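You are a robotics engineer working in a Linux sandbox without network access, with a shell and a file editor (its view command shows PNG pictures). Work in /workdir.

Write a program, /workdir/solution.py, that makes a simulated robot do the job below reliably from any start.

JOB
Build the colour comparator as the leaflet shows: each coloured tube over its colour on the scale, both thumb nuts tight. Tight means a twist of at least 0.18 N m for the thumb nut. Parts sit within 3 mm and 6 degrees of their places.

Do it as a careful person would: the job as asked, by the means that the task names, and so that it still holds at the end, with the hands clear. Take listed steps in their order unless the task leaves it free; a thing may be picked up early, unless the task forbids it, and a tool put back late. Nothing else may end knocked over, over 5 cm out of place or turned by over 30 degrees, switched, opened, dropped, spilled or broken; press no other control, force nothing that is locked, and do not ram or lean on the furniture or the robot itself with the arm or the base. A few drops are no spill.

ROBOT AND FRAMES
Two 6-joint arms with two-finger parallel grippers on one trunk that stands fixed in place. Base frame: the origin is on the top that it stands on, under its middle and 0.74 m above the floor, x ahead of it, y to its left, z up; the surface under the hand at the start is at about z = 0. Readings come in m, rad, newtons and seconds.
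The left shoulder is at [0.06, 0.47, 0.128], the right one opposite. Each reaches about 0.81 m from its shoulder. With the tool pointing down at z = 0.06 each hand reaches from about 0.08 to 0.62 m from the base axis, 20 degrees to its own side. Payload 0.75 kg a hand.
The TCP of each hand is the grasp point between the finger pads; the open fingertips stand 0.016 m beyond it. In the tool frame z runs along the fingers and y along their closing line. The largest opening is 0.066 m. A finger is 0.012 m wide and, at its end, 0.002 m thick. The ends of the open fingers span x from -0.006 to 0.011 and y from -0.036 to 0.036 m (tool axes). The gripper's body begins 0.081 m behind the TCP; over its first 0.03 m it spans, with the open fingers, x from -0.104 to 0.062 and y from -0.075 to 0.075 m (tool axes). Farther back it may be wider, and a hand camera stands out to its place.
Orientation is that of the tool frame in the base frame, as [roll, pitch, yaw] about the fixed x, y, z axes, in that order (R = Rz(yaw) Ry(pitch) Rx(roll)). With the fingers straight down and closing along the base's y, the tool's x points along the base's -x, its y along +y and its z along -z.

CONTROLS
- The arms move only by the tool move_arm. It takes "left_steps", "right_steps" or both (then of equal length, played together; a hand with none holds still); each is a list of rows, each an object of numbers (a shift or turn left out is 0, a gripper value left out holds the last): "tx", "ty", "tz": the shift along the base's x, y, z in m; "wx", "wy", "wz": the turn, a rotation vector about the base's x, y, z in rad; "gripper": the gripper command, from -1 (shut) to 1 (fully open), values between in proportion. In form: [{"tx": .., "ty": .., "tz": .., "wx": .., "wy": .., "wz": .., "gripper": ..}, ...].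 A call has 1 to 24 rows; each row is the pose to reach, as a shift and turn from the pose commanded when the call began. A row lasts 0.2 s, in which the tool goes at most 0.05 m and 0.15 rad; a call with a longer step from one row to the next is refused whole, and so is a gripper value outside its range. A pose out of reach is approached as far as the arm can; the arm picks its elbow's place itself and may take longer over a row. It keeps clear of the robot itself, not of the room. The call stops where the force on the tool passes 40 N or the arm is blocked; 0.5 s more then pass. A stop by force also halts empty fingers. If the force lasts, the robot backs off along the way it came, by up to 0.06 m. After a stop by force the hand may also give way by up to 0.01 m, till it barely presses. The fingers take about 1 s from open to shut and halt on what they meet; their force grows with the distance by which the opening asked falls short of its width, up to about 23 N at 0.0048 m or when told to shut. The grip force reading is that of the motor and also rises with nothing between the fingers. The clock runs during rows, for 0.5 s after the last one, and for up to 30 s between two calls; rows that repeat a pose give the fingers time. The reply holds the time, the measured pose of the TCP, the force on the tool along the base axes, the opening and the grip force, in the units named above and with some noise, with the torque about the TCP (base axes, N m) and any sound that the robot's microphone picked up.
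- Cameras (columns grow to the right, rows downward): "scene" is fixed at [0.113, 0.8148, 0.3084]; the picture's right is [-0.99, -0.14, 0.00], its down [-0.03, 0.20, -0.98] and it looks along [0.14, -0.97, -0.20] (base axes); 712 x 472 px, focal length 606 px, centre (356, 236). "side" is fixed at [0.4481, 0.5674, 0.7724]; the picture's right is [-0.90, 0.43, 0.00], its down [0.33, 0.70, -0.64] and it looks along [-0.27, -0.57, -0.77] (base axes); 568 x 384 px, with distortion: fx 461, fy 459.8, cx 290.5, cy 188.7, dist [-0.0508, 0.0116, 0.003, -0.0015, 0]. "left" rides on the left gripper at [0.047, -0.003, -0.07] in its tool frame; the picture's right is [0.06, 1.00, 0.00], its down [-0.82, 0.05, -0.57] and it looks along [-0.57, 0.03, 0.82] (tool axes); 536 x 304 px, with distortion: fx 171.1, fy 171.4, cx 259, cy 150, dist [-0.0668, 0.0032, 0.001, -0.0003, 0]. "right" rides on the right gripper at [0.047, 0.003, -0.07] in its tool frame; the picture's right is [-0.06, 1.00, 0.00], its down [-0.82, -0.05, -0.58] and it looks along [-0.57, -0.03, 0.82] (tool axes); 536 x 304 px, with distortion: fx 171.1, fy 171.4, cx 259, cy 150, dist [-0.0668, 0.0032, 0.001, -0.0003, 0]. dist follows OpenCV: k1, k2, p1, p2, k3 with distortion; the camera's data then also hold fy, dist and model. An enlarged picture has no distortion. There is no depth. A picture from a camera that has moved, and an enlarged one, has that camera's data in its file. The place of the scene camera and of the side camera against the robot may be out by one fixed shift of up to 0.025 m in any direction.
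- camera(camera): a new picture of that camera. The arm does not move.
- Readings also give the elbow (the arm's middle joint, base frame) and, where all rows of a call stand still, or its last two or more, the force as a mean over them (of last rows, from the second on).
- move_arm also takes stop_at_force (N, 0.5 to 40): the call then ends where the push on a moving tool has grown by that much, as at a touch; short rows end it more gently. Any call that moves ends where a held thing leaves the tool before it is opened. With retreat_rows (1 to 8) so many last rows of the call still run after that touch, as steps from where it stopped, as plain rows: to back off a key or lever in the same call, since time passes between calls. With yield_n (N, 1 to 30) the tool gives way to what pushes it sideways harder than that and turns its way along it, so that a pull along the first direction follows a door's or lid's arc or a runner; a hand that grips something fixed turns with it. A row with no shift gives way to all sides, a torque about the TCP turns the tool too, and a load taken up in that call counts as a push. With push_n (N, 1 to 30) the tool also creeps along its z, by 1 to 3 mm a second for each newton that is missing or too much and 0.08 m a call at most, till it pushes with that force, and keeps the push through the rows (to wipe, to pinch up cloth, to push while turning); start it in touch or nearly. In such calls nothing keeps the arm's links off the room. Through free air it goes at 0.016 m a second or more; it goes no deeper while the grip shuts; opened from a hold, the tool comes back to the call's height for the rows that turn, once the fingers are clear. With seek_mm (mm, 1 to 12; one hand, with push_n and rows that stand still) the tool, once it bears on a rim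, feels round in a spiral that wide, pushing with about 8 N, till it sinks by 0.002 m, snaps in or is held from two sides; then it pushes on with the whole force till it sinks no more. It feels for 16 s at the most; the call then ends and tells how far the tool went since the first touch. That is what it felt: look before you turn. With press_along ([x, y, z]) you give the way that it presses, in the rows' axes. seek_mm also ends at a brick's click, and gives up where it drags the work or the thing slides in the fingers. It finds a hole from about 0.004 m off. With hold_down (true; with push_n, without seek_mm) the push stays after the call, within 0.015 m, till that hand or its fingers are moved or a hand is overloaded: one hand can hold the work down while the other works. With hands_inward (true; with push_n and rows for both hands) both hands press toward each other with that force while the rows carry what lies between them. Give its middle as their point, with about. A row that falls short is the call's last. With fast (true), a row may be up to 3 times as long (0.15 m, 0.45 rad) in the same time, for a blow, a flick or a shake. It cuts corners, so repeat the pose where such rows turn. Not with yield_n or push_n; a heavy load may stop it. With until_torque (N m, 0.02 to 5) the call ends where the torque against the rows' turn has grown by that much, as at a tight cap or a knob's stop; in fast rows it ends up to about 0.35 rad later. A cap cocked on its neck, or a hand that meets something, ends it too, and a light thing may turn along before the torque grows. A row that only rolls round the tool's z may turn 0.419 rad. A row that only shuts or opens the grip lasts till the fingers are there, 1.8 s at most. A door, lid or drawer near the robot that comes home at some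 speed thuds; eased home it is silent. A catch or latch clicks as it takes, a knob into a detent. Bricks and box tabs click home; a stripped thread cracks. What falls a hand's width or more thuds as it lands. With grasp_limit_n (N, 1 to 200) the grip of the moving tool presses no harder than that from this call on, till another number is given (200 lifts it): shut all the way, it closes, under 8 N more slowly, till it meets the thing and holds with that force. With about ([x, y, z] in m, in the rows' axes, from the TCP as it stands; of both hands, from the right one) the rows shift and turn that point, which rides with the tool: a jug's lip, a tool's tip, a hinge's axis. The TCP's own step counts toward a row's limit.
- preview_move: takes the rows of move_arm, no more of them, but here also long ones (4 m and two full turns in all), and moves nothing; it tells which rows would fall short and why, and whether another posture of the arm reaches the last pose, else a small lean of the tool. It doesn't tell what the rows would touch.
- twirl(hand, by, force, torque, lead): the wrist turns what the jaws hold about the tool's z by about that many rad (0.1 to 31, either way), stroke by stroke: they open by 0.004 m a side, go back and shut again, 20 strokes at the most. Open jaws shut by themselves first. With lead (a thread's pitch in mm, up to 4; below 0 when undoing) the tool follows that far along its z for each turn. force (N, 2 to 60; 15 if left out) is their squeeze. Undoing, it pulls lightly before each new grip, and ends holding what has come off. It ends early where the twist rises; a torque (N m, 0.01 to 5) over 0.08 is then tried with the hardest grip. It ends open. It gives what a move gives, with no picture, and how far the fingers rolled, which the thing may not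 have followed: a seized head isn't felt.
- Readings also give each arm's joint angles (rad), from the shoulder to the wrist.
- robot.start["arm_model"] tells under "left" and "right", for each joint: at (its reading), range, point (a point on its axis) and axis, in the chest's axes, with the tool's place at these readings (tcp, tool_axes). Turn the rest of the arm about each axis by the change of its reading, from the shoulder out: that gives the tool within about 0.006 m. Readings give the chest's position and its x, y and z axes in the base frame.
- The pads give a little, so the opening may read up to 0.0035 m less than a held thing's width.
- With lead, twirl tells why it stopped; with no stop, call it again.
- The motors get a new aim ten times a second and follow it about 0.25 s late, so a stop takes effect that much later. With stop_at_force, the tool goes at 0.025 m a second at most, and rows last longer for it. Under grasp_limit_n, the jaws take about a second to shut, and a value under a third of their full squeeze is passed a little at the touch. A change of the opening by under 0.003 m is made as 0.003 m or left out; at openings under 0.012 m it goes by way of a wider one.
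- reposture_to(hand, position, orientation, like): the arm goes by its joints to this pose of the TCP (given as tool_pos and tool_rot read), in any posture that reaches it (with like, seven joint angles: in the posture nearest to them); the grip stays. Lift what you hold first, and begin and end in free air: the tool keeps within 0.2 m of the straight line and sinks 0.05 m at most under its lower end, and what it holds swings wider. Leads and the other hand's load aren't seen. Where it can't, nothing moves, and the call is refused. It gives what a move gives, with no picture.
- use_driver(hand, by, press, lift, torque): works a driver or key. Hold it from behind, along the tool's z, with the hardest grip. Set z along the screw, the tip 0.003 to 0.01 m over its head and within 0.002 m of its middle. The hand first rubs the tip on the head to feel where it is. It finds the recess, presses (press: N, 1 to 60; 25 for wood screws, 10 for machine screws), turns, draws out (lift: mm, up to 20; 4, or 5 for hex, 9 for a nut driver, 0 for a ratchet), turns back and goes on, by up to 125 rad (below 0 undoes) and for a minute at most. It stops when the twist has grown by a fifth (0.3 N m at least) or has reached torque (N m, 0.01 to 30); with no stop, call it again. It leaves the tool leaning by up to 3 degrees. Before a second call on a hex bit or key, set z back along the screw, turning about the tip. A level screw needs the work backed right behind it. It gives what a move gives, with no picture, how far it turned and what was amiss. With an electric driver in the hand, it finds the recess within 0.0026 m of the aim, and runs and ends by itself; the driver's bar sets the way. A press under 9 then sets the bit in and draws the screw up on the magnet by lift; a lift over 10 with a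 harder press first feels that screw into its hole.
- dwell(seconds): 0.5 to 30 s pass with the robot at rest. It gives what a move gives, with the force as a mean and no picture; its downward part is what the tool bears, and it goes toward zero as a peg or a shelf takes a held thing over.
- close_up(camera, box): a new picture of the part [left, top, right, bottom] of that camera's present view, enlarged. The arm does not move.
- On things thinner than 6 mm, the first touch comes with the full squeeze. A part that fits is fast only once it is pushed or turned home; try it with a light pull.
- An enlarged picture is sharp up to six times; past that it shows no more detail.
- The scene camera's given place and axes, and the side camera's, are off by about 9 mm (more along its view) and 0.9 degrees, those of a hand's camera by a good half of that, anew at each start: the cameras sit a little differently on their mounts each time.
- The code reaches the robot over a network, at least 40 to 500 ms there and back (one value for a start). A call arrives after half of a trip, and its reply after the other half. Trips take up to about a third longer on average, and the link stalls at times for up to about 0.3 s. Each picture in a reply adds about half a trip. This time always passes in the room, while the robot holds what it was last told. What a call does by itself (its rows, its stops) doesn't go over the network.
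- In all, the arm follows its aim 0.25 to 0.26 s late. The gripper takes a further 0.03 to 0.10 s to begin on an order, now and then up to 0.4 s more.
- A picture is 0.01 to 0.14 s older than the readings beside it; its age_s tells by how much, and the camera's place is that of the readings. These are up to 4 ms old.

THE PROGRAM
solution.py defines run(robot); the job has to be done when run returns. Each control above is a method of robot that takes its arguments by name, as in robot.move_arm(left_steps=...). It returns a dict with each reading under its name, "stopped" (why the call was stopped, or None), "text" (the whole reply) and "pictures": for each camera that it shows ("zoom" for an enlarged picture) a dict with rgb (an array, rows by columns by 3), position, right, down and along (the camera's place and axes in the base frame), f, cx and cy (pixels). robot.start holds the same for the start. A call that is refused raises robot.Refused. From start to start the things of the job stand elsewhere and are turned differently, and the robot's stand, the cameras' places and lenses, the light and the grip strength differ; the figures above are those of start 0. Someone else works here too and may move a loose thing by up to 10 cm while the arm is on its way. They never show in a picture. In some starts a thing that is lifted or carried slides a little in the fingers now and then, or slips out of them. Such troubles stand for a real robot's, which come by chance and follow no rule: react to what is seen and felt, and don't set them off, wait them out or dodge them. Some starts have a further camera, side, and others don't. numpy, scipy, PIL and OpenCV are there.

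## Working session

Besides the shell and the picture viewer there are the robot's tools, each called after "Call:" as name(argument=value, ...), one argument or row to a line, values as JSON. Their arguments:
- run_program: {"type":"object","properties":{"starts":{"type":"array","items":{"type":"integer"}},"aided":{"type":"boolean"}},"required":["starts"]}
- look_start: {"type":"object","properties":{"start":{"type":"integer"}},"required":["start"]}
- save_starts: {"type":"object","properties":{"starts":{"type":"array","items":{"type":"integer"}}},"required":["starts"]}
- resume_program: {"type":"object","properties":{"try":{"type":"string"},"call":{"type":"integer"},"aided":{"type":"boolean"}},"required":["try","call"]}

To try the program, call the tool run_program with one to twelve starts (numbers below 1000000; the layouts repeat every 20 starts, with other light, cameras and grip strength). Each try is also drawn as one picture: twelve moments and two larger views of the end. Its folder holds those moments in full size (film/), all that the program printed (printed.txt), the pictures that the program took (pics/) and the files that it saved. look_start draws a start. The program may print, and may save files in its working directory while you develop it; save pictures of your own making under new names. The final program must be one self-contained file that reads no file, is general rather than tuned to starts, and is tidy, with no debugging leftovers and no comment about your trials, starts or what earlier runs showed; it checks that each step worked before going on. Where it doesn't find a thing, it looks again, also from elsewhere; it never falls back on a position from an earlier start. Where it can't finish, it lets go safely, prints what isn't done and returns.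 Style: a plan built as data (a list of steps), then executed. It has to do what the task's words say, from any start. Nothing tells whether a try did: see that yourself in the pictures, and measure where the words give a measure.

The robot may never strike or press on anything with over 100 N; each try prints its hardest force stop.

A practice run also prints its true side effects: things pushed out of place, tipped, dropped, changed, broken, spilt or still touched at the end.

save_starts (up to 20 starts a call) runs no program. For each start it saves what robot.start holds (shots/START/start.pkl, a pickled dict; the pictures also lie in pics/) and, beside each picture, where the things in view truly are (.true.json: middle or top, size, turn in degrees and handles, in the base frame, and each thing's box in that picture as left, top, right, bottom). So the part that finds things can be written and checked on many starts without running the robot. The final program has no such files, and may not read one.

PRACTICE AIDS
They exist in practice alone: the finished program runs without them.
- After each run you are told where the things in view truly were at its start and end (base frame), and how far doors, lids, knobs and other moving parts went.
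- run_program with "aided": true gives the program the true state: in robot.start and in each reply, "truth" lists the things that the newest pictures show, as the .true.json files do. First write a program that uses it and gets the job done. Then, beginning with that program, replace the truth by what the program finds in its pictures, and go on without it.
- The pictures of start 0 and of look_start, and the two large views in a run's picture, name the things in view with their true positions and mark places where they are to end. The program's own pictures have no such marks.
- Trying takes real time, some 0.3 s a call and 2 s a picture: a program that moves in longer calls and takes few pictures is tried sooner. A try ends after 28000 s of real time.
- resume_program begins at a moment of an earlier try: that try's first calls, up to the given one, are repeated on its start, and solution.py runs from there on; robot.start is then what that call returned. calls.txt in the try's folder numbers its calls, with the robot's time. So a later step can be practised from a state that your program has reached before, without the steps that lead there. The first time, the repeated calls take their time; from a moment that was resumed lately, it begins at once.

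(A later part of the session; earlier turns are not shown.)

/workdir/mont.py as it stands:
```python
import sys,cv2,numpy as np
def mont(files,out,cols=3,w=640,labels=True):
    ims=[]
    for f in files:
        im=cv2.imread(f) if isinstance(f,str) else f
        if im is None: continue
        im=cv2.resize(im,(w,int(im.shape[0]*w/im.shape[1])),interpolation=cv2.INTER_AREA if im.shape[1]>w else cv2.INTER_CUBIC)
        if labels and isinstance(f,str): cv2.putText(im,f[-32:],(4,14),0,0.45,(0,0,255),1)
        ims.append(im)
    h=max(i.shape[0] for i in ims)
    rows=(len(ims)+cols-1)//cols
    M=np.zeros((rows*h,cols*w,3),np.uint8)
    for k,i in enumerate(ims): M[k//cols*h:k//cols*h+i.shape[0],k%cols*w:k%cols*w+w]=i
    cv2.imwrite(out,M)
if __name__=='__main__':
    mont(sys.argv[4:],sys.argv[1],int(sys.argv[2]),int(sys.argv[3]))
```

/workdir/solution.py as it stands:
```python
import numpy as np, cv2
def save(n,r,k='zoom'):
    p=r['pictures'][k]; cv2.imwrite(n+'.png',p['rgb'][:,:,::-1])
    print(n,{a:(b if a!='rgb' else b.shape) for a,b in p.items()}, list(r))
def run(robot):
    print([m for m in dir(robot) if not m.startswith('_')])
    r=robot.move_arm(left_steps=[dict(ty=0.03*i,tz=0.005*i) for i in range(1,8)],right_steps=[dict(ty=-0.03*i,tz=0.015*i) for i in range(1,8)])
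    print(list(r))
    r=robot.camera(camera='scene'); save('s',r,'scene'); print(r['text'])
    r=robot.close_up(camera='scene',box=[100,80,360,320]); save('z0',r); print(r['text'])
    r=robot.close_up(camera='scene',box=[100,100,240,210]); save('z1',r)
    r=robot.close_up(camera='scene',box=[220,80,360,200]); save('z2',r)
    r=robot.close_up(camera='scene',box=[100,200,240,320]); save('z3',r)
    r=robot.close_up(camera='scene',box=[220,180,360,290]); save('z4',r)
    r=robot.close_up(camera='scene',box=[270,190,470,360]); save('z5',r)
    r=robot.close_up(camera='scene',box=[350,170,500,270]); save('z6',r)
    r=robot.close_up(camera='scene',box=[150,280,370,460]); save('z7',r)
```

```bash
cd /workdir; ls runs/004_start9 runs/004_start9/pics; cat runs/004_start9/calls.txt; head -30 runs/004_start9/printed.txt | cut -c1-300; cd runs/004_start9; python3 ../../mont.py ../../v/a.png 2 900 z1.png z2.png z3.png z4.png; python3 ../../mont.py ../../v/b.png 2 900 z0.png z5.png z6.png z7.png
```

```text
runs/004_start9:
calls.txt
film
film.png
pics
printed.txt
s.png
solution.py
z0.png
z1.png
z2.png
z3.png
z4.png
z5.png
z6.png
z7.png

runs/004_start9/pics:
000_left.json
000_left.png
000_right.json
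000_right.png
000_scene.json
000_scene.png
000_side.json
000_side.png
002_scene.json
002_scene.png
003_zoom.json
003_zoom.png
004_zoom.json
004_zoom.png
005_zoom.json
005_zoom.png
006_zoom.json
006_zoom.png
007_zoom.json
007_zoom.png
008_zoom.json
008_zoom.png
009_zoom.json
009_zoom.png
010_zoom.json
010_zoom.png
1 2.0 s move_arm
2 2.1 s camera
3 2.4 s close_up
4 2.6 s close_up
5 2.9 s close_up
6 3.1 s close_up
7 3.3 s close_up
8 3.6 s close_up
9 3.8 s close_up
10 4.0 s close_up
['Refused', 'start']
['stopped', 'text', 't', 'left_tool_pos', 'left_tool_rot', 'left_ft_force', 'left_moment', 'left_finger_gap', 'left_grasp_force', 'left_joint angles', 'left_elbow', 'right_tool_pos', 'right_tool_rot', 'right_ft_force', 'right_moment', 'right_finger_gap', 'right_grasp_force', 'right_joint angles', 'r
s {'position': array([-0.2371,  0.6372,  0.5079]), 'right': array([-0.8407, -0.5416,  0.    ]), 'down': array([-0.2457,  0.3813, -0.8912]), 'along': array([ 0.4827, -0.7492, -0.4536]), 'f': 625.6, 'cx': 356.0, 'cy': 236.0, 'age_s': 0.109, 'rgb': (472, 712, 3)} ['stopped', 'text', 'taken', 'pictures'
taken
z0 {'position': array([-0.2371,  0.6372,  0.5079]), 'right': array([-0.8407, -0.5416,  0.    ]), 'down': array([-0.2457,  0.3813, -0.8912]), 'along': array([ 0.4827, -0.7492, -0.4536]), 'f': 1230.4, 'cx': 603.8, 'cy': 306.8, 'age_s': 0.091, 'rgb': (472, 712, 3)} ['stopped', 'text', '1.97 times; it h
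1.97 times; it has an f, cx and cy of its own
z1 {'position': array([-0.2371,  0.6372,  0.5079]), 'right': array([-0.8407, -0.5416,  0.    ]), 'down': array([-0.2457,  0.3813, -0.8912]), 'along': array([ 0.4827, -0.7492, -0.4536]), 'f': 2684.4, 'cx': 1154.1, 'cy': 583.6, 'age_s': 0.063, 'rgb': (472, 712, 3)} ['stopped', 'text', '4.29 times; it 
z2 {'position': array([-0.2371,  0.6372,  0.5079]), 'right': array([-0.8407, -0.5416,  0.    ]), 'down': array([-0.2457,  0.3813, -0.8912]), 'along': array([ 0.4827, -0.7492, -0.4536]), 'f': 2460.7, 'cx': 615.6, 'cy': 613.6, 'age_s': 0.075, 'rgb': (472, 712, 3)} ['stopped', 'text', '3.93 times; it h
z3 {'position': array([-0.2371,  0.6372,  0.5079]), 'right': array([-0.8407, -0.5416,  0.    ]), 'down': array([-0.2457,  0.3813, -0.8912]), 'along': array([ 0.4827, -0.7492, -0.4536]), 'f': 2460.7, 'cx': 1087.6, 'cy': 141.6, 'age_s': 0.074, 'rgb': (472, 712, 3)} ['stopped', 'text', '3.93 times; it 
z4 {'position': array([-0.2371,  0.6372,  0.5079]), 'right': array([-0.8407, -0.5416,  0.    ]), 'down': array([-0.2457,  0.3813, -0.8912]), 'along': array([ 0.4827, -0.7492, -0.4536]), 'f': 2684.4, 'cx': 639.2, 'cy': 240.3, 'age_s': 0.103, 'rgb': (472, 712, 3)} ['stopped', 'text', '4.29 times; it h
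z5 {'position': array([-0.2371,  0.6372,  0.5079]), 'right': array([-0.8407, -0.5416,  0.    ]), 'down': array([-0.2457,  0.3813, -0.8912]), 'along': array([ 0.4827, -0.7492, -0.4536]), 'f': 1737.0, 'cx': 317.1, 'cy': 127.7, 'age_s': 0.075, 'rgb': (472, 712, 3)} ['stopped', 'text', '2.78 times; it h
z6 {'position': array([-0.2371,  0.6372,  0.5079]), 'right': array([-0.8407, -0.5416,  0.    ]), 'down': array([-0.2457,  0.3813, -0.8912]), 'along': array([ 0.4827, -0.7492, -0.4536]), 'f': 2952.9, 'cx': 30.3, 'cy': 311.5, 'age_s': 0.114, 'rgb': (472, 712, 3)} ['stopped', 'text', '4.72 times; it ha
z7 {'position': array([-0.2371,  0.6372,  0.5079]), 'right': array([-0.8407, -0.5416,  0.    ]), 'down': array([-0.2457,  0.3813, -0.8912]), 'along': array([ 0.4827, -0.7492, -0.4536]), 'f': 1640.5, 'cx': 607.7, 'cy': -115.4, 'age_s': 0.066, 'rgb': (472, 712, 3)} ['stopped', 'text', '2.62 times; it 
```

View /workdir/v/a.png

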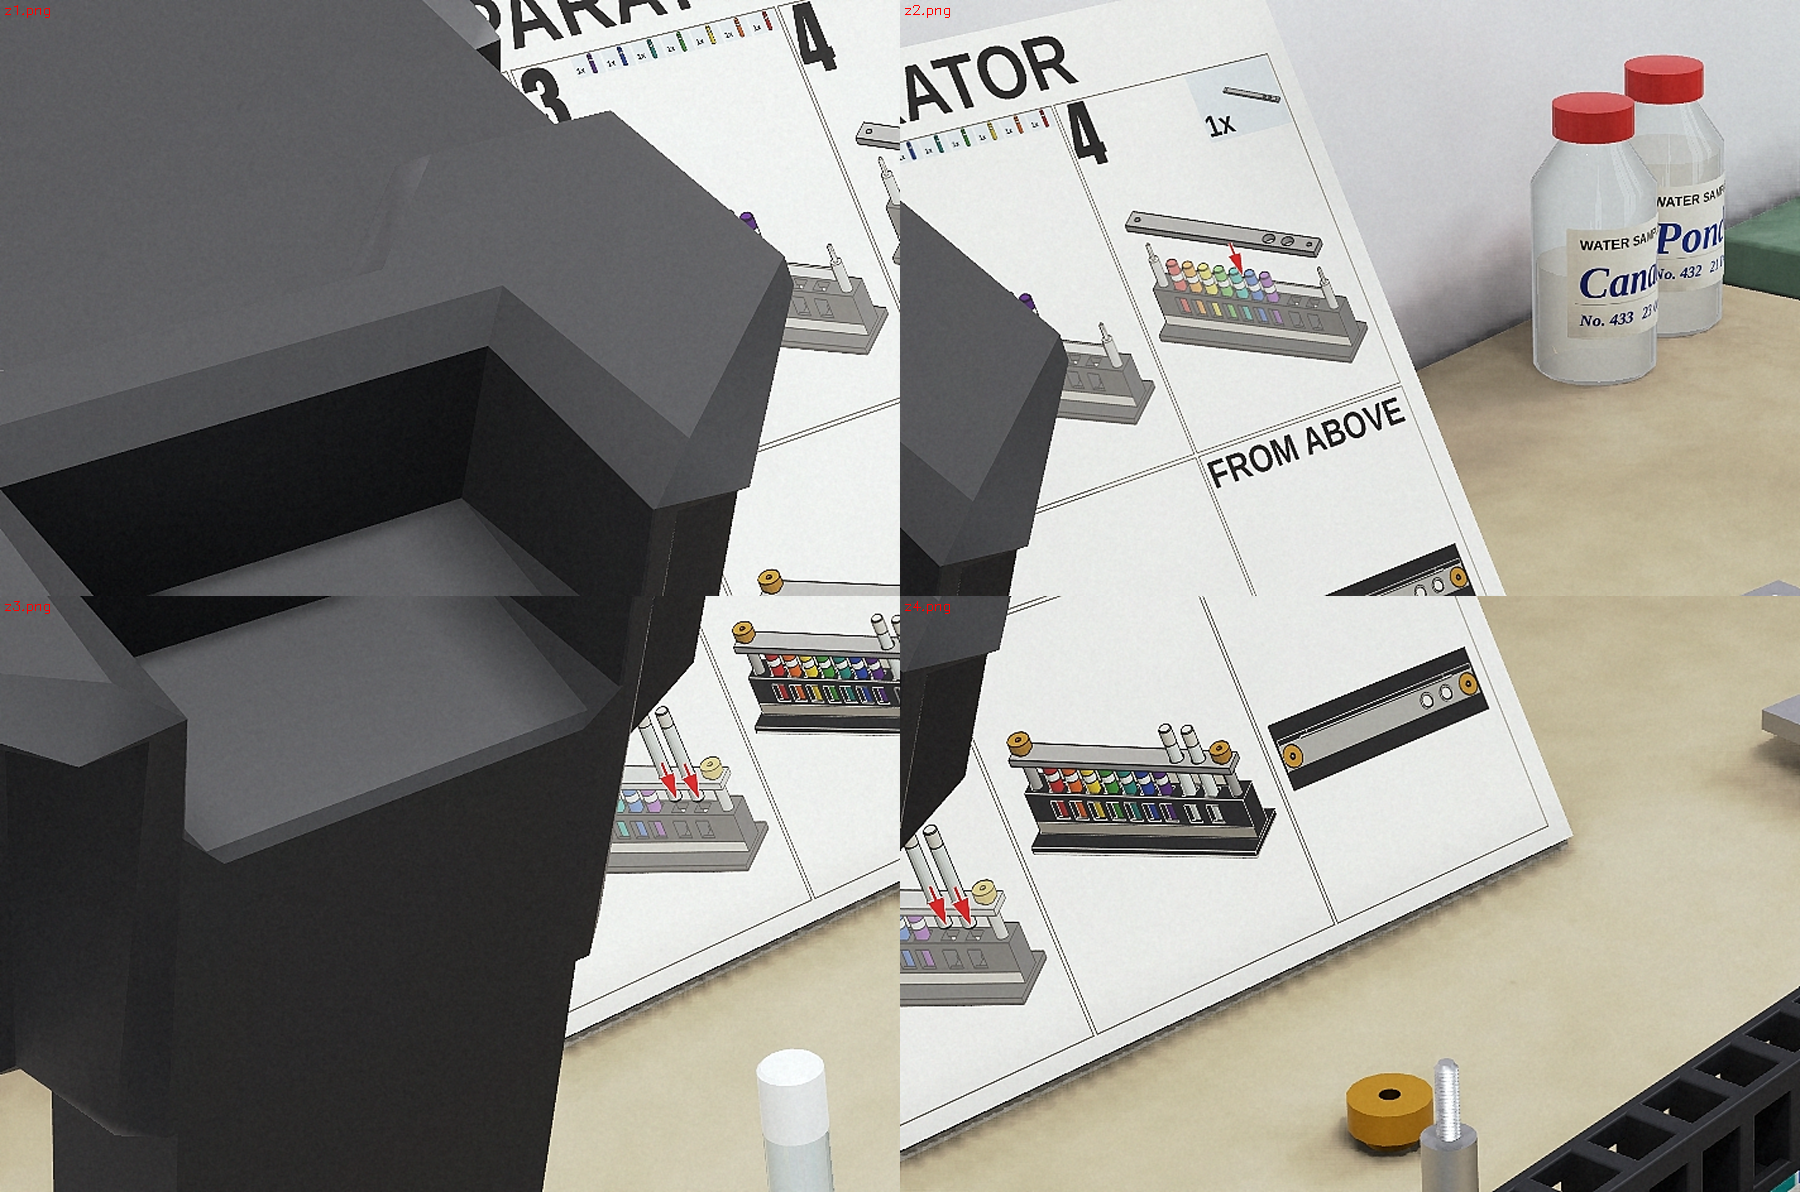

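View /workdir/v/b.png

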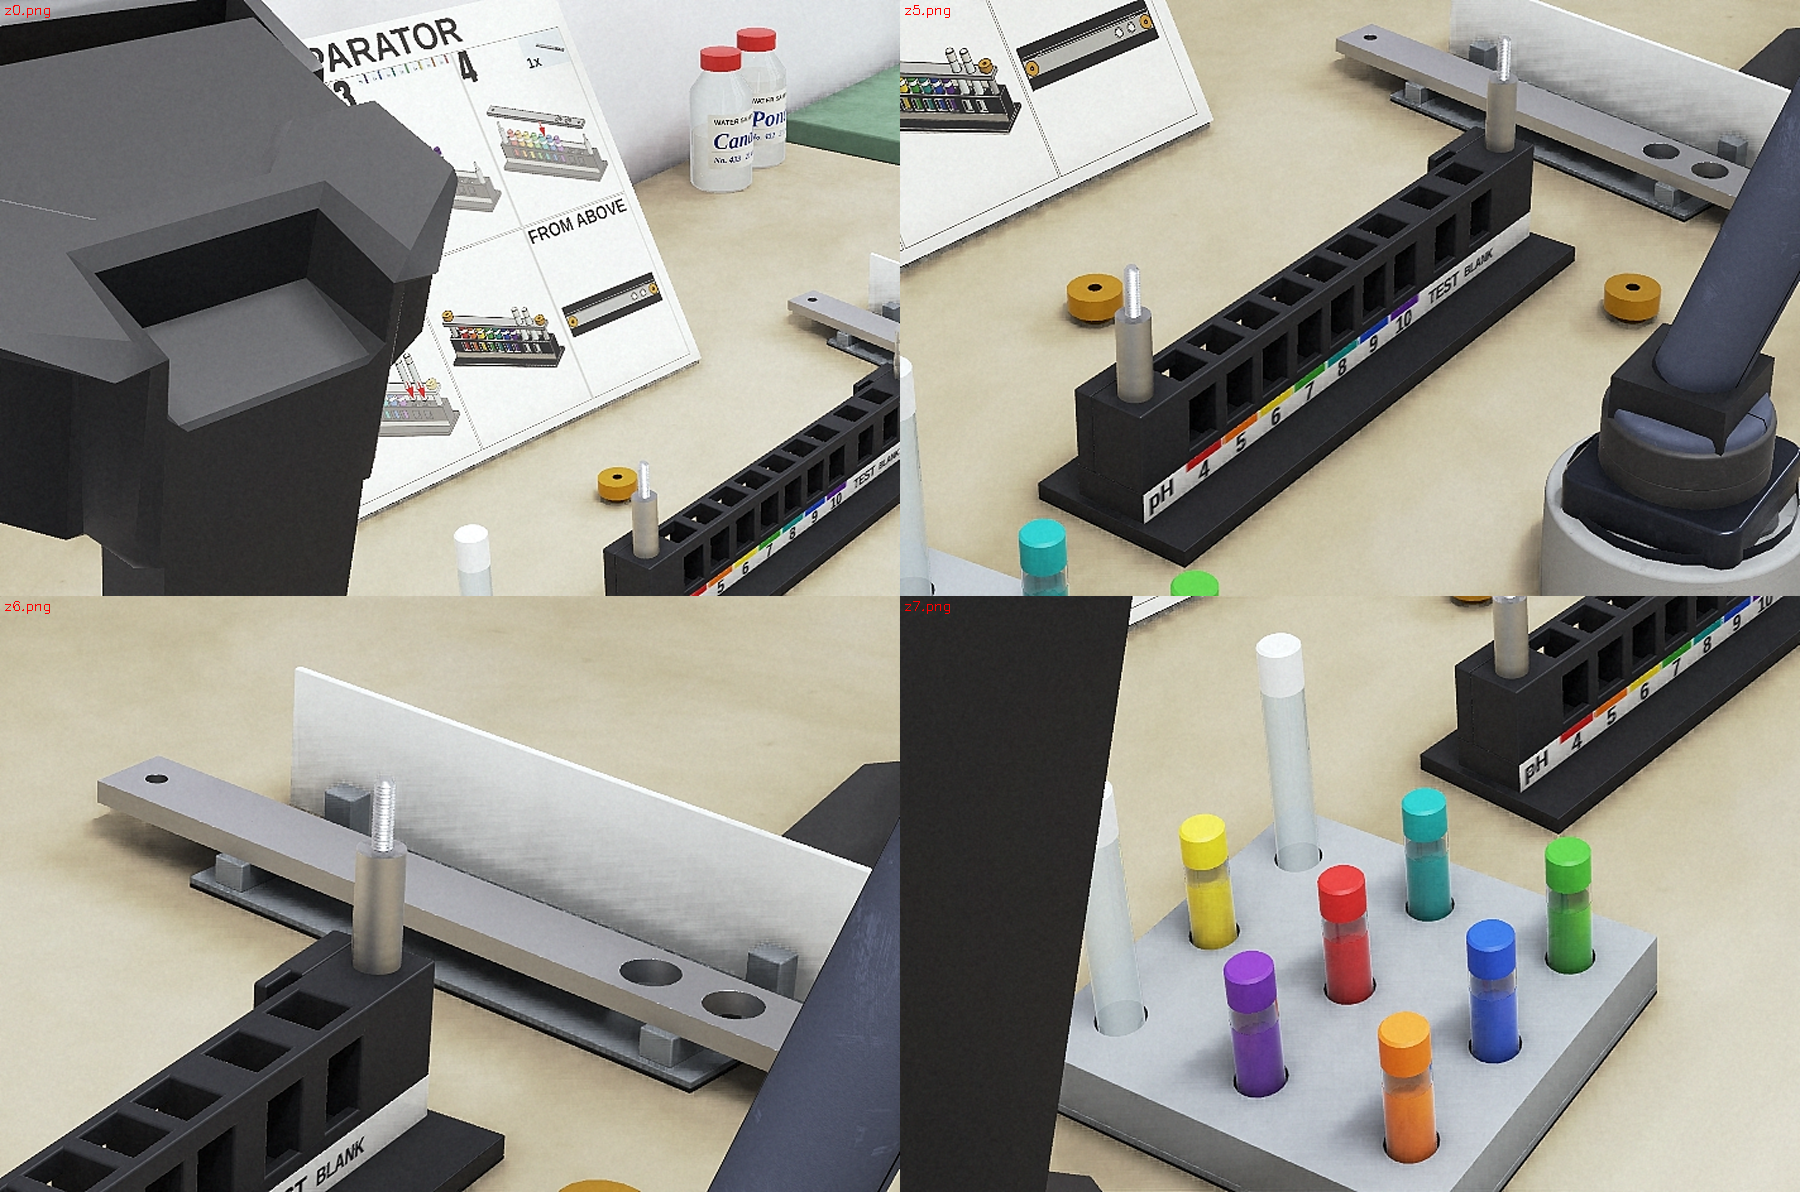

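```bash
cd /workdir; mkdir -p src; cat > src/dev.py <<'E'
import numpy as np, cv2, pickle, time
from scipy.spatial.transform import Rotation as Ro
def rv(v): return Ro.from_rotvec(v).as_matrix()
def lg(R): return Ro.from_matrix(R).as_rotvec()
def T_(R,p):
    T=np.eye(4); T[:3,:3]=R; T[:3,3]=p; return T
DOWN=np.diag([-1.,1,-1])
def tool(p,yaw=0,tilt=0):
    return T_(rv([0,0,yaw])@rv([0,-tilt,0])@DOWN,p)
J=[0,1,3,4,5,6]
class Kin:
    def __init__(s,m,chest):
        s.at=np.array(m['at'])[J]; s.pt=np.array(m['point'])[J]+chest; s.ax=np.array(m['axis'])[J]
        s.ax/=np.linalg.norm(s.ax,axis=1)[:,None]
        U,_,V=np.linalg.svd(np.array(m['tool_axes']).T); s.T0=T_(U@V,np.array(m['tcp'])+chest)
        s.rng=np.array(m['range'])[J]
    def fk(s,q,jac=False):
        T=np.eye(4); A=[];P=[]
        for j in range(6):
            A.append(T[:3,:3]@s.ax[j]); P.append(T[:3,:3]@s.pt[j]+T[:3,3])
            R=rv(s.ax[j]*(q[j]-s.at[j])); T=T@T_(R,s.pt[j]-R@s.pt[j])
        T=T@s.T0
        if not jac: return T
        A=np.array(A);P=np.array(P)
        return T,np.vstack([np.cross(A,T[:3,3]-P).T,A.T])
    def ik(s,T,q):
        q=np.array(q,float)
        for i in range(50):
            C,Jm=s.fk(q,True); e=np.r_[T[:3,3]-C[:3,3],lg(T[:3,:3]@C[:3,:3].T)]
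            if np.abs(e).max()<1e-7: break
            d=np.linalg.solve(Jm.T@Jm+1e-6*np.eye(6),Jm.T@e); q+=d*min(1,0.3/np.abs(d).max())
        return q
class Dev:
    def __init__(s,robot):
        s.r=robot; s.last=robot.start; s.log=[]; s.cmd={}; s.kin={}
        for h in('left','right'):
            s.kin[h]=Kin(robot.start['arm_model'][h],np.array([0,0,0.128])); s.cmd[h]=T_(DOWN,s.pose(h)[:3,3])
        s.model=robot.start['arm_model']
    def pose(s,h): return T_(Ro.from_euler('xyz',s.last[h+'_tool_rot']).as_matrix(),s.last[h+'_tool_pos'])
    def q(s,h): return np.array(s.last[h+'_joint angles'])[J]
    def rec(s,kind,h,r,**k):
        s.log.append(dict(kind=kind,h=h,cmd=s.cmd[h].copy(),r={a:b for a,b in r.items() if a!='pictures'},**k))
    def rows(s,h,Ts,grip=None,tag=None,**kw):
        C=s.cmd[h]; rows=[]
        for T in Ts:
            d=T[:3,3]-C[:3,3]; w=lg(T[:3,:3]@C[:3,:3].T)
            row=dict(zip(('tx','ty','tz','wx','wy','wz'),map(float,np.r_[d,w])))
            if grip is not None: row['gripper']=grip
            rows.append(row)
        r=s.r.move_arm(**{h+'_steps':rows},**kw); s.last=r; s.cmd[h]=Ts[-1].copy(); s.rec('move',h,r,tag=tag,n=len(Ts))
        if r['stopped']: print('stopped',r['stopped'])
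        return r
    def go(s,h,T,step=0.04,rstep=0.12,hold=0,**kw):
        C=s.cmd[h]; d=T[:3,3]-C[:3,3]; w=lg(T[:3,:3]@C[:3,:3].T)
        n=int(max(1,np.ceil(np.linalg.norm(d)/step),np.ceil(np.linalg.norm(w)/rstep)))
        Ts=[T_(rv(w*i/n)@C[:3,:3],C[:3,3]+d*i/n) for i in range(1,n+1)]+[T]*hold
        for i in range(0,len(Ts),24): r=s.rows(h,Ts[i:i+24],**kw)
        return r
    def pic(s,cam,box=None,name=None,h=None):
        r=s.r.camera(camera=cam) if box is None else s.r.close_up(camera=cam,box=[float(b) for b in box])
        p=list(r['pictures'].values())[0]
        h=h or (cam if cam in s.cmd else 'left')
        s.rec('pic',h,s.last,cam=cam,name=name,pic=p,truth=r.get('truth'))
        if name: cv2.imwrite(name+'.png',p['rgb'][:,:,::-1])
        return p
    def save(s): pickle.dump(dict(log=s.log,model=s.model,truth=s.r.start.get('truth')),open('log.pkl','wb'))
def truth(robot,name):
    return [t for t in robot.start['truth'] if t['name']==name]
E
cat > src/e1.py <<'E'
def run(robot):
    d=Dev(robot)
    print(type(robot.start['truth']),str(robot.start['truth'])[:300])
    try:
        d.go('left',tool([0.33,0.5,0.3])); d.go('right',tool([0.3,-0.4,0.3]))
        for i,b in enumerate([[15,110,245,360],[20,135,135,240],[110,115,225,220],[60,225,175,350]]):
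            d.pic('scene',b,'L%d'%i)
        d.pic('scene',None,'S')
        B=np.array([0.222,-0.105,0]); 
        for i,(p,yaw) in enumerate([([0.25,-0.16,0.2],0),([0.2,-0.12,0.17],np.pi*0.95),([0.22,-0.2,0.17],np.pi/2),([0.38,-0.32,0.15],np.pi/2),([0.38,-0.32,0.15],0),([0.38,-0.32,0.15],-np.pi/2)]):
            d.go('right',tool(p,yaw)); d.pic('right',None,'R%d'%i); d.pic('right',[134,0,402,152],'Z%d'%i); d.pic('scene',None,'S%d'%i)
    finally: d.save()
E
cat src/dev.py src/e1.py > solution.py
```

```text
(no output)
```

Call:
run_program(
  starts=[4],
  aided=true,
)

```text
start 4: the program ran to its end; ended at 32 s after 32 calls; force stops 0; side effects: none; picture: runs/005_start4/film.png
truly, at the start (base frame, m): comparator block middle [0.222, -0.105, 0.057], turned -81.0 degrees; red standard tube middle [0.356, 0.183, 0.04], turned -104.0 degrees; orange standard tube middle [0.309, 0.245, 0.04], turned -104.0 degrees; yellow standard tube middle [0.414, 0.169, 0.04], turned -104.0 degrees; green standard tube middle [0.286, 0.148, 0.04], turned -104.0 degrees; teal standard tube middle [0.344, 0.134, 0.04], turned -104.0 degrees; blue standard tube middle [0.298, 0.197, 0.04], turned -104.0 degrees; purple standard tube middle [0.368, 0.231, 0.04], turned -104.0 degrees; long sample cell middle [0.426, 0.217, 0.064], turned -104.0 degrees; long sample cell middle [0.402, 0.12, 0.064], turned -104.0 degrees; milky screen middle [0.38, -0.343, 0.029], turned 180.0 degrees; top bar middle [0.38, -0.295, 0.018], turned 180.0 degrees; thumb nut middle [0.385, -0.221, 0.008], turned -113.0 degrees; thumb nut middle [0.16, -0.342, 0.008], turned -84.0 degrees; tube block middle [0.356, 0.183, 0.014], turned -104.0 degrees; parts rest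 middle [0.38, -0.318, 0.01], turned 180.0 degrees
truly, at the end (base frame, m): comparator block middle [0.222, -0.105, 0.057], turned -81.0 degrees; red standard tube middle [0.356, 0.183, 0.04], turned -104.0 degrees; orange standard tube middle [0.309, 0.245, 0.04], turned -104.0 degrees; yellow standard tube middle [0.414, 0.169, 0.04], turned -104.0 degrees; green standard tube middle [0.286, 0.148, 0.04], turned -104.0 degrees; teal standard tube middle [0.344, 0.134, 0.04], turned -104.0 degrees; blue standard tube middle [0.298, 0.197, 0.04], turned -104.0 degrees; purple standard tube middle [0.368, 0.231, 0.04], turned -104.0 degrees; long sample cell middle [0.426, 0.217, 0.064], turned -104.0 degrees; long sample cell middle [0.402, 0.12, 0.064], turned -104.0 degrees; milky screen middle [0.38, -0.343, 0.029], turned 180.0 degrees; top bar middle [0.38, -0.295, 0.018], turned 180.0 degrees; thumb nut middle [0.385, -0.221, 0.008], turned -113.0 degrees; thumb nut middle [0.16, -0.342, 0.008], turned -84.0 degrees; parts rest middle [0.38, -0.318, 0.01], turned 180.0 degrees; leaflet middle [0.662, -0.093, 0.133], turned -85.0 degrees
<class 'list'> [{'name': 'comparator block', 'centre': [0.222, -0.105, 0.057], 'size': [0.3, 0.076, 0.114], 'yaw': -81.0, 'tilt': 0, 'foot_top_z': [0.0, 0.115]}, {'name': 'red standard tube', 'centre': [0.356, 0.183, 0.04], 'size': [0.016, 0.016, 0.07], 'yaw': -104.0, 'tilt': 0, 'foot_top_z': [0.005, 0.075]}, {'na
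```

```bash
cd /workdir/runs/005_start4; python3 ../../mont.py ../../v/a.png 2 800 L0.png L1.png L2.png L3.png; python3 ../../mont.py ../../v/b.png 3 640 R0.png Z0.png S0.png R1.png Z1.png S1.png R2.png Z2.png S2.png
```

```text
(no output)
```

View /workdir/v/a.png

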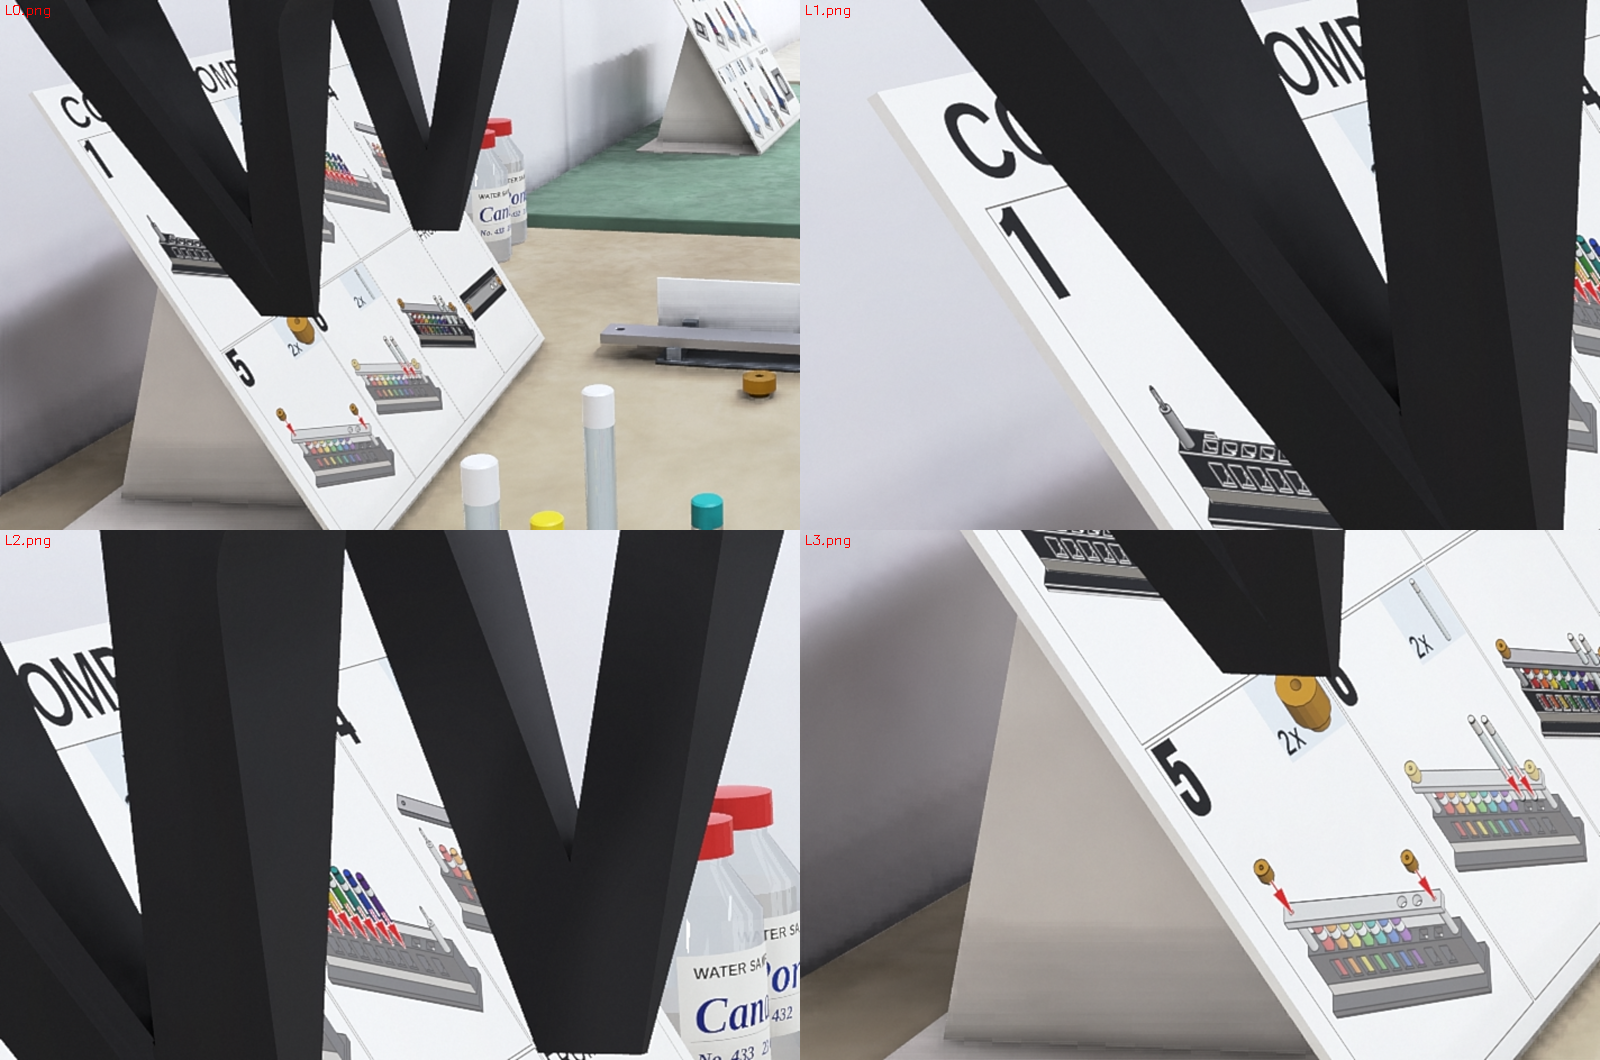

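View /workdir/v/b.png

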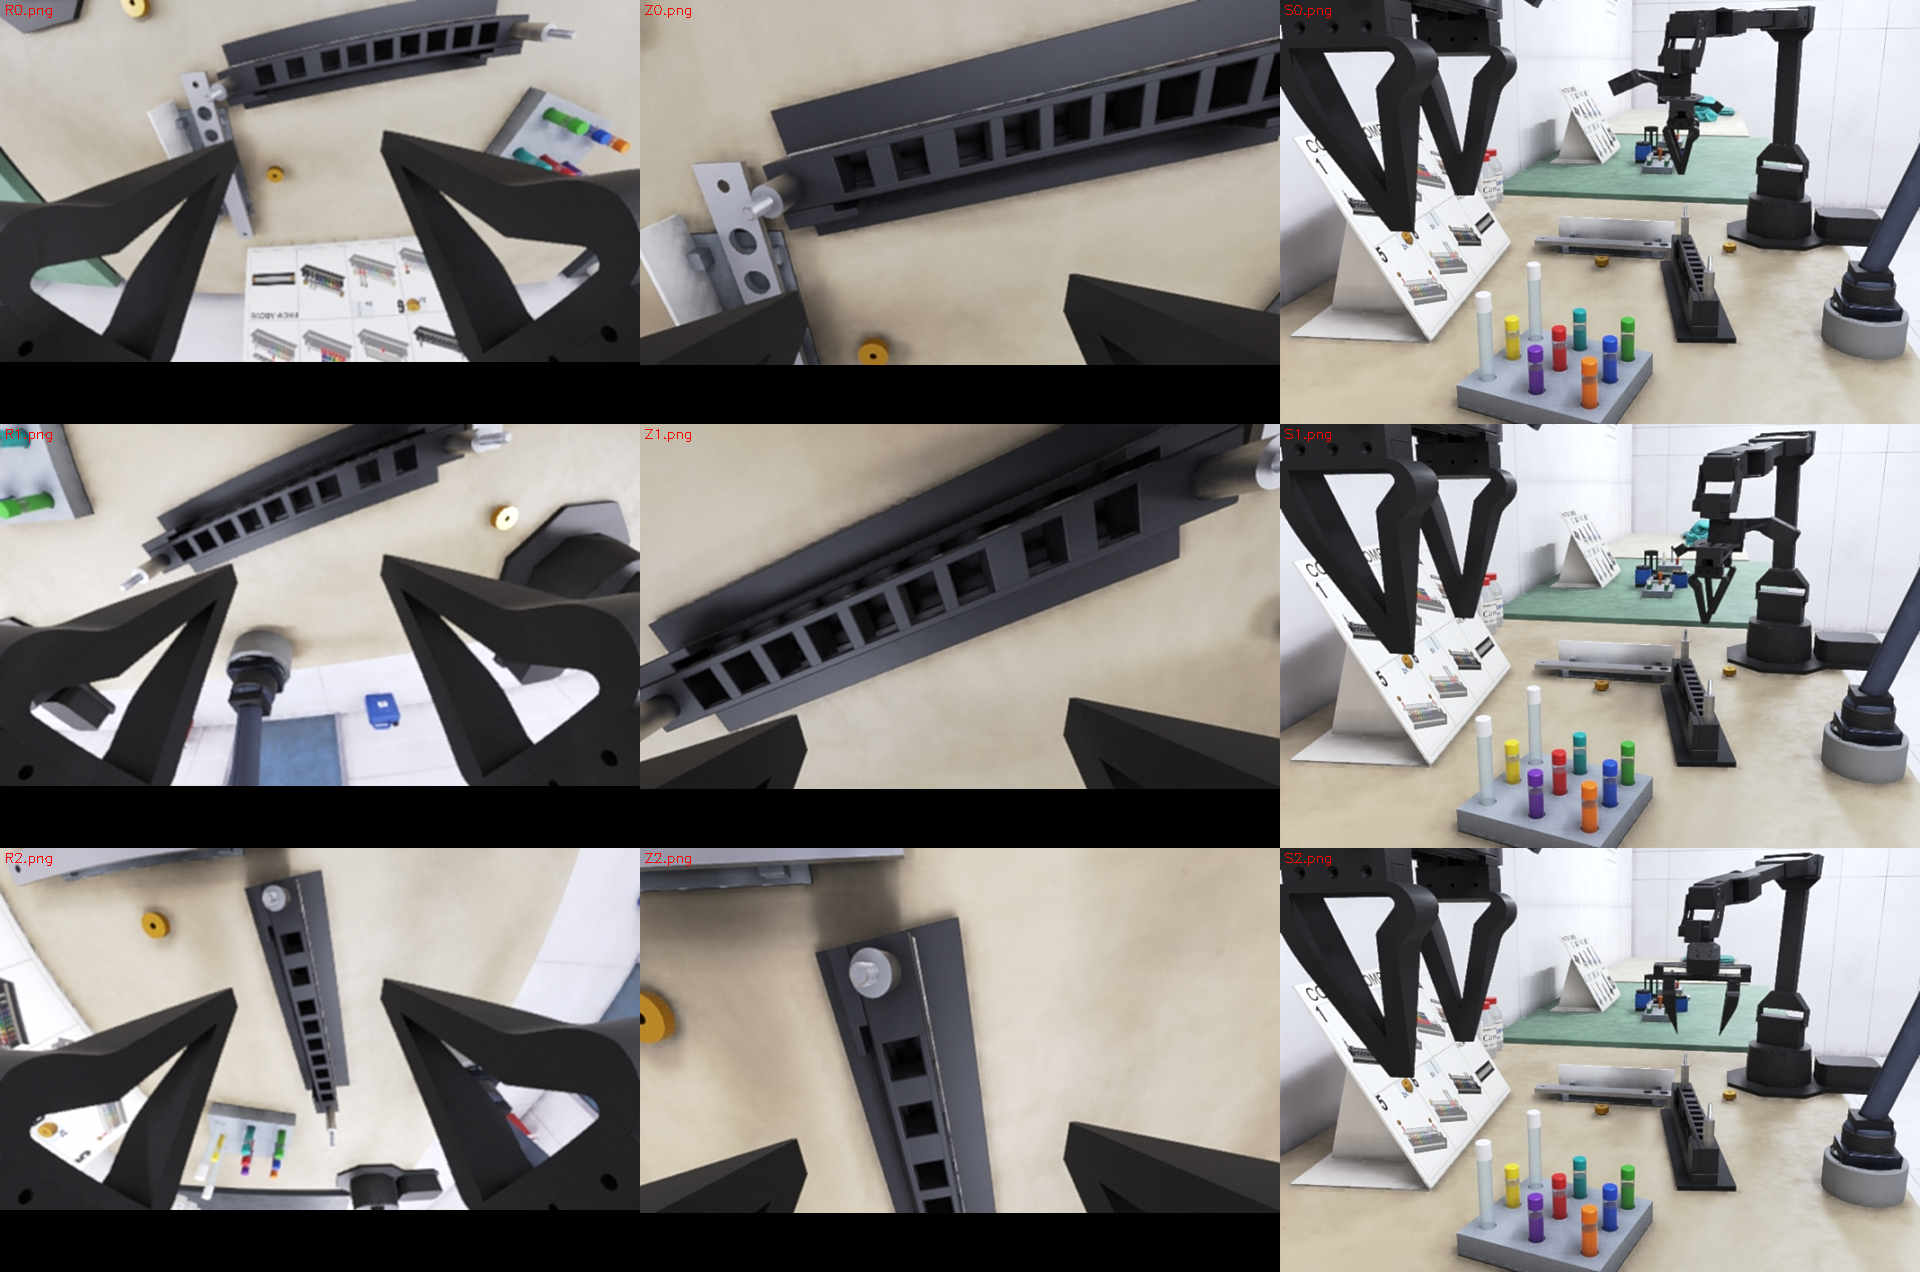

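```bash
cd /workdir; cat > src/e2.py <<'E'
def run(robot):
    d=Dev(robot)
    try:
        for h,p in (('right',[0.27,-0.12,0.22]),('left',[0.3,0.3,0.22])):
            K=d.kin[h]; T=tool(p)
            r=robot.reposture_to(hand=h,position=list(p),orientation=[np.pi,0,np.pi]); d.last=r; d.cmd[h]=T; d.rec('rep',h,r,tag='rep')
            q0=K.ik(T,d.q(h))
            for j in range(6):
                seq=[0.06,0.065,0.07,0.072,0.074]+[0.074-0.004*i for i in range(1,13)]+[0,-0.06,-0.06,-0.04,-0.02,0]
                if h=='left': seq=[0.06,0.07,0.06,0.05,0.04,0.03,0,-0.06,0]
                for v in seq:
                    q=q0.copy(); q[j]+=v
                    d.go(h,K.fk(q),tag=(j,v))
            for i in range(3):
                r=robot.dwell(seconds=2); d.last=r; d.rec('dwell',h,r,tag='dwell')
    finally: d.save()
E
cat src/dev.py src/e2.py > solution.py
```

```text
(no output)
```

Call:
run_program(
  starts=[4],
)

```text
start 4: the program ran to its end; ended at 193 s after 200 calls; force stops 0; side effects: none; picture: runs/006_start4/film.png
truly, at the start (base frame, m): comparator block middle [0.222, -0.105, 0.057], turned -81.0 degrees; red standard tube middle [0.356, 0.183, 0.04], turned -104.0 degrees; orange standard tube middle [0.309, 0.245, 0.04], turned -104.0 degrees; yellow standard tube middle [0.414, 0.169, 0.04], turned -104.0 degrees; green standard tube middle [0.286, 0.148, 0.04], turned -104.0 degrees; teal standard tube middle [0.344, 0.134, 0.04], turned -104.0 degrees; blue standard tube middle [0.298, 0.197, 0.04], turned -104.0 degrees; purple standard tube middle [0.368, 0.231, 0.04], turned -104.0 degrees; long sample cell middle [0.426, 0.217, 0.064], turned -104.0 degrees; long sample cell middle [0.402,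 0.12, 0.064], turned -104.0 degrees; milky screen middle [0.38, -0.343, 0.029], turned 180.0 degrees; top bar middle [0.38, -0.295, 0.018], turned 180.0 degrees; thumb nut middle [0.385, -0.221, 0.008], turned -113.0 degrees; thumb nut middle [0.16, -0.342, 0.008], turned -84.0 degrees; tube block middle [0.356, 0.183, 0.014], turned -104.0 degrees; parts rest middle [0.38, -0.318, 0.01], turned 180.0 degrees
truly, at the end (base frame, m): comparator block middle [0.222, -0.105, 0.057], turned -81.0 degrees; red standard tube middle [0.356, 0.183, 0.04], turned -104.0 degrees; orange standard tube middle [0.309, 0.245, 0.04], turned -104.0 degrees; yellow standard tube middle [0.414, 0.169, 0.04], turned -104.0 degrees; green standard tube middle [0.286, 0.148, 0.04], turned -104.0 degrees; teal standard tube middle [0.344, 0.134, 0.04], turned -104.0 degrees; blue standard tube middle [0.298, 0.197, 0.04], turned -104.0 degrees; purple standard tube middle [0.368, 0.231, 0.04], turned -104.0 degrees; long sample cell middle [0.426, 0.217, 0.064], turned -104.0 degrees; long sample cell middle [0.402, 0.12, 0.064], turned -104.0 degrees; milky screen middle [0.38, -0.343, 0.029], turned 180.0 degrees; top bar middle [0.38, -0.295, 0.018], turned 180.0 degrees; thumb nut middle [0.385, -0.221, 0.008], turned -113.0 degrees; thumb nut middle [0.16, -0.342, 0.008], turned -84.0 degrees; tube block middle [0.356, 0.183, 0.014], turned -104.0 degrees; parts rest middle [0.38, -0.318, 0.01], turned 180.0 degrees
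```

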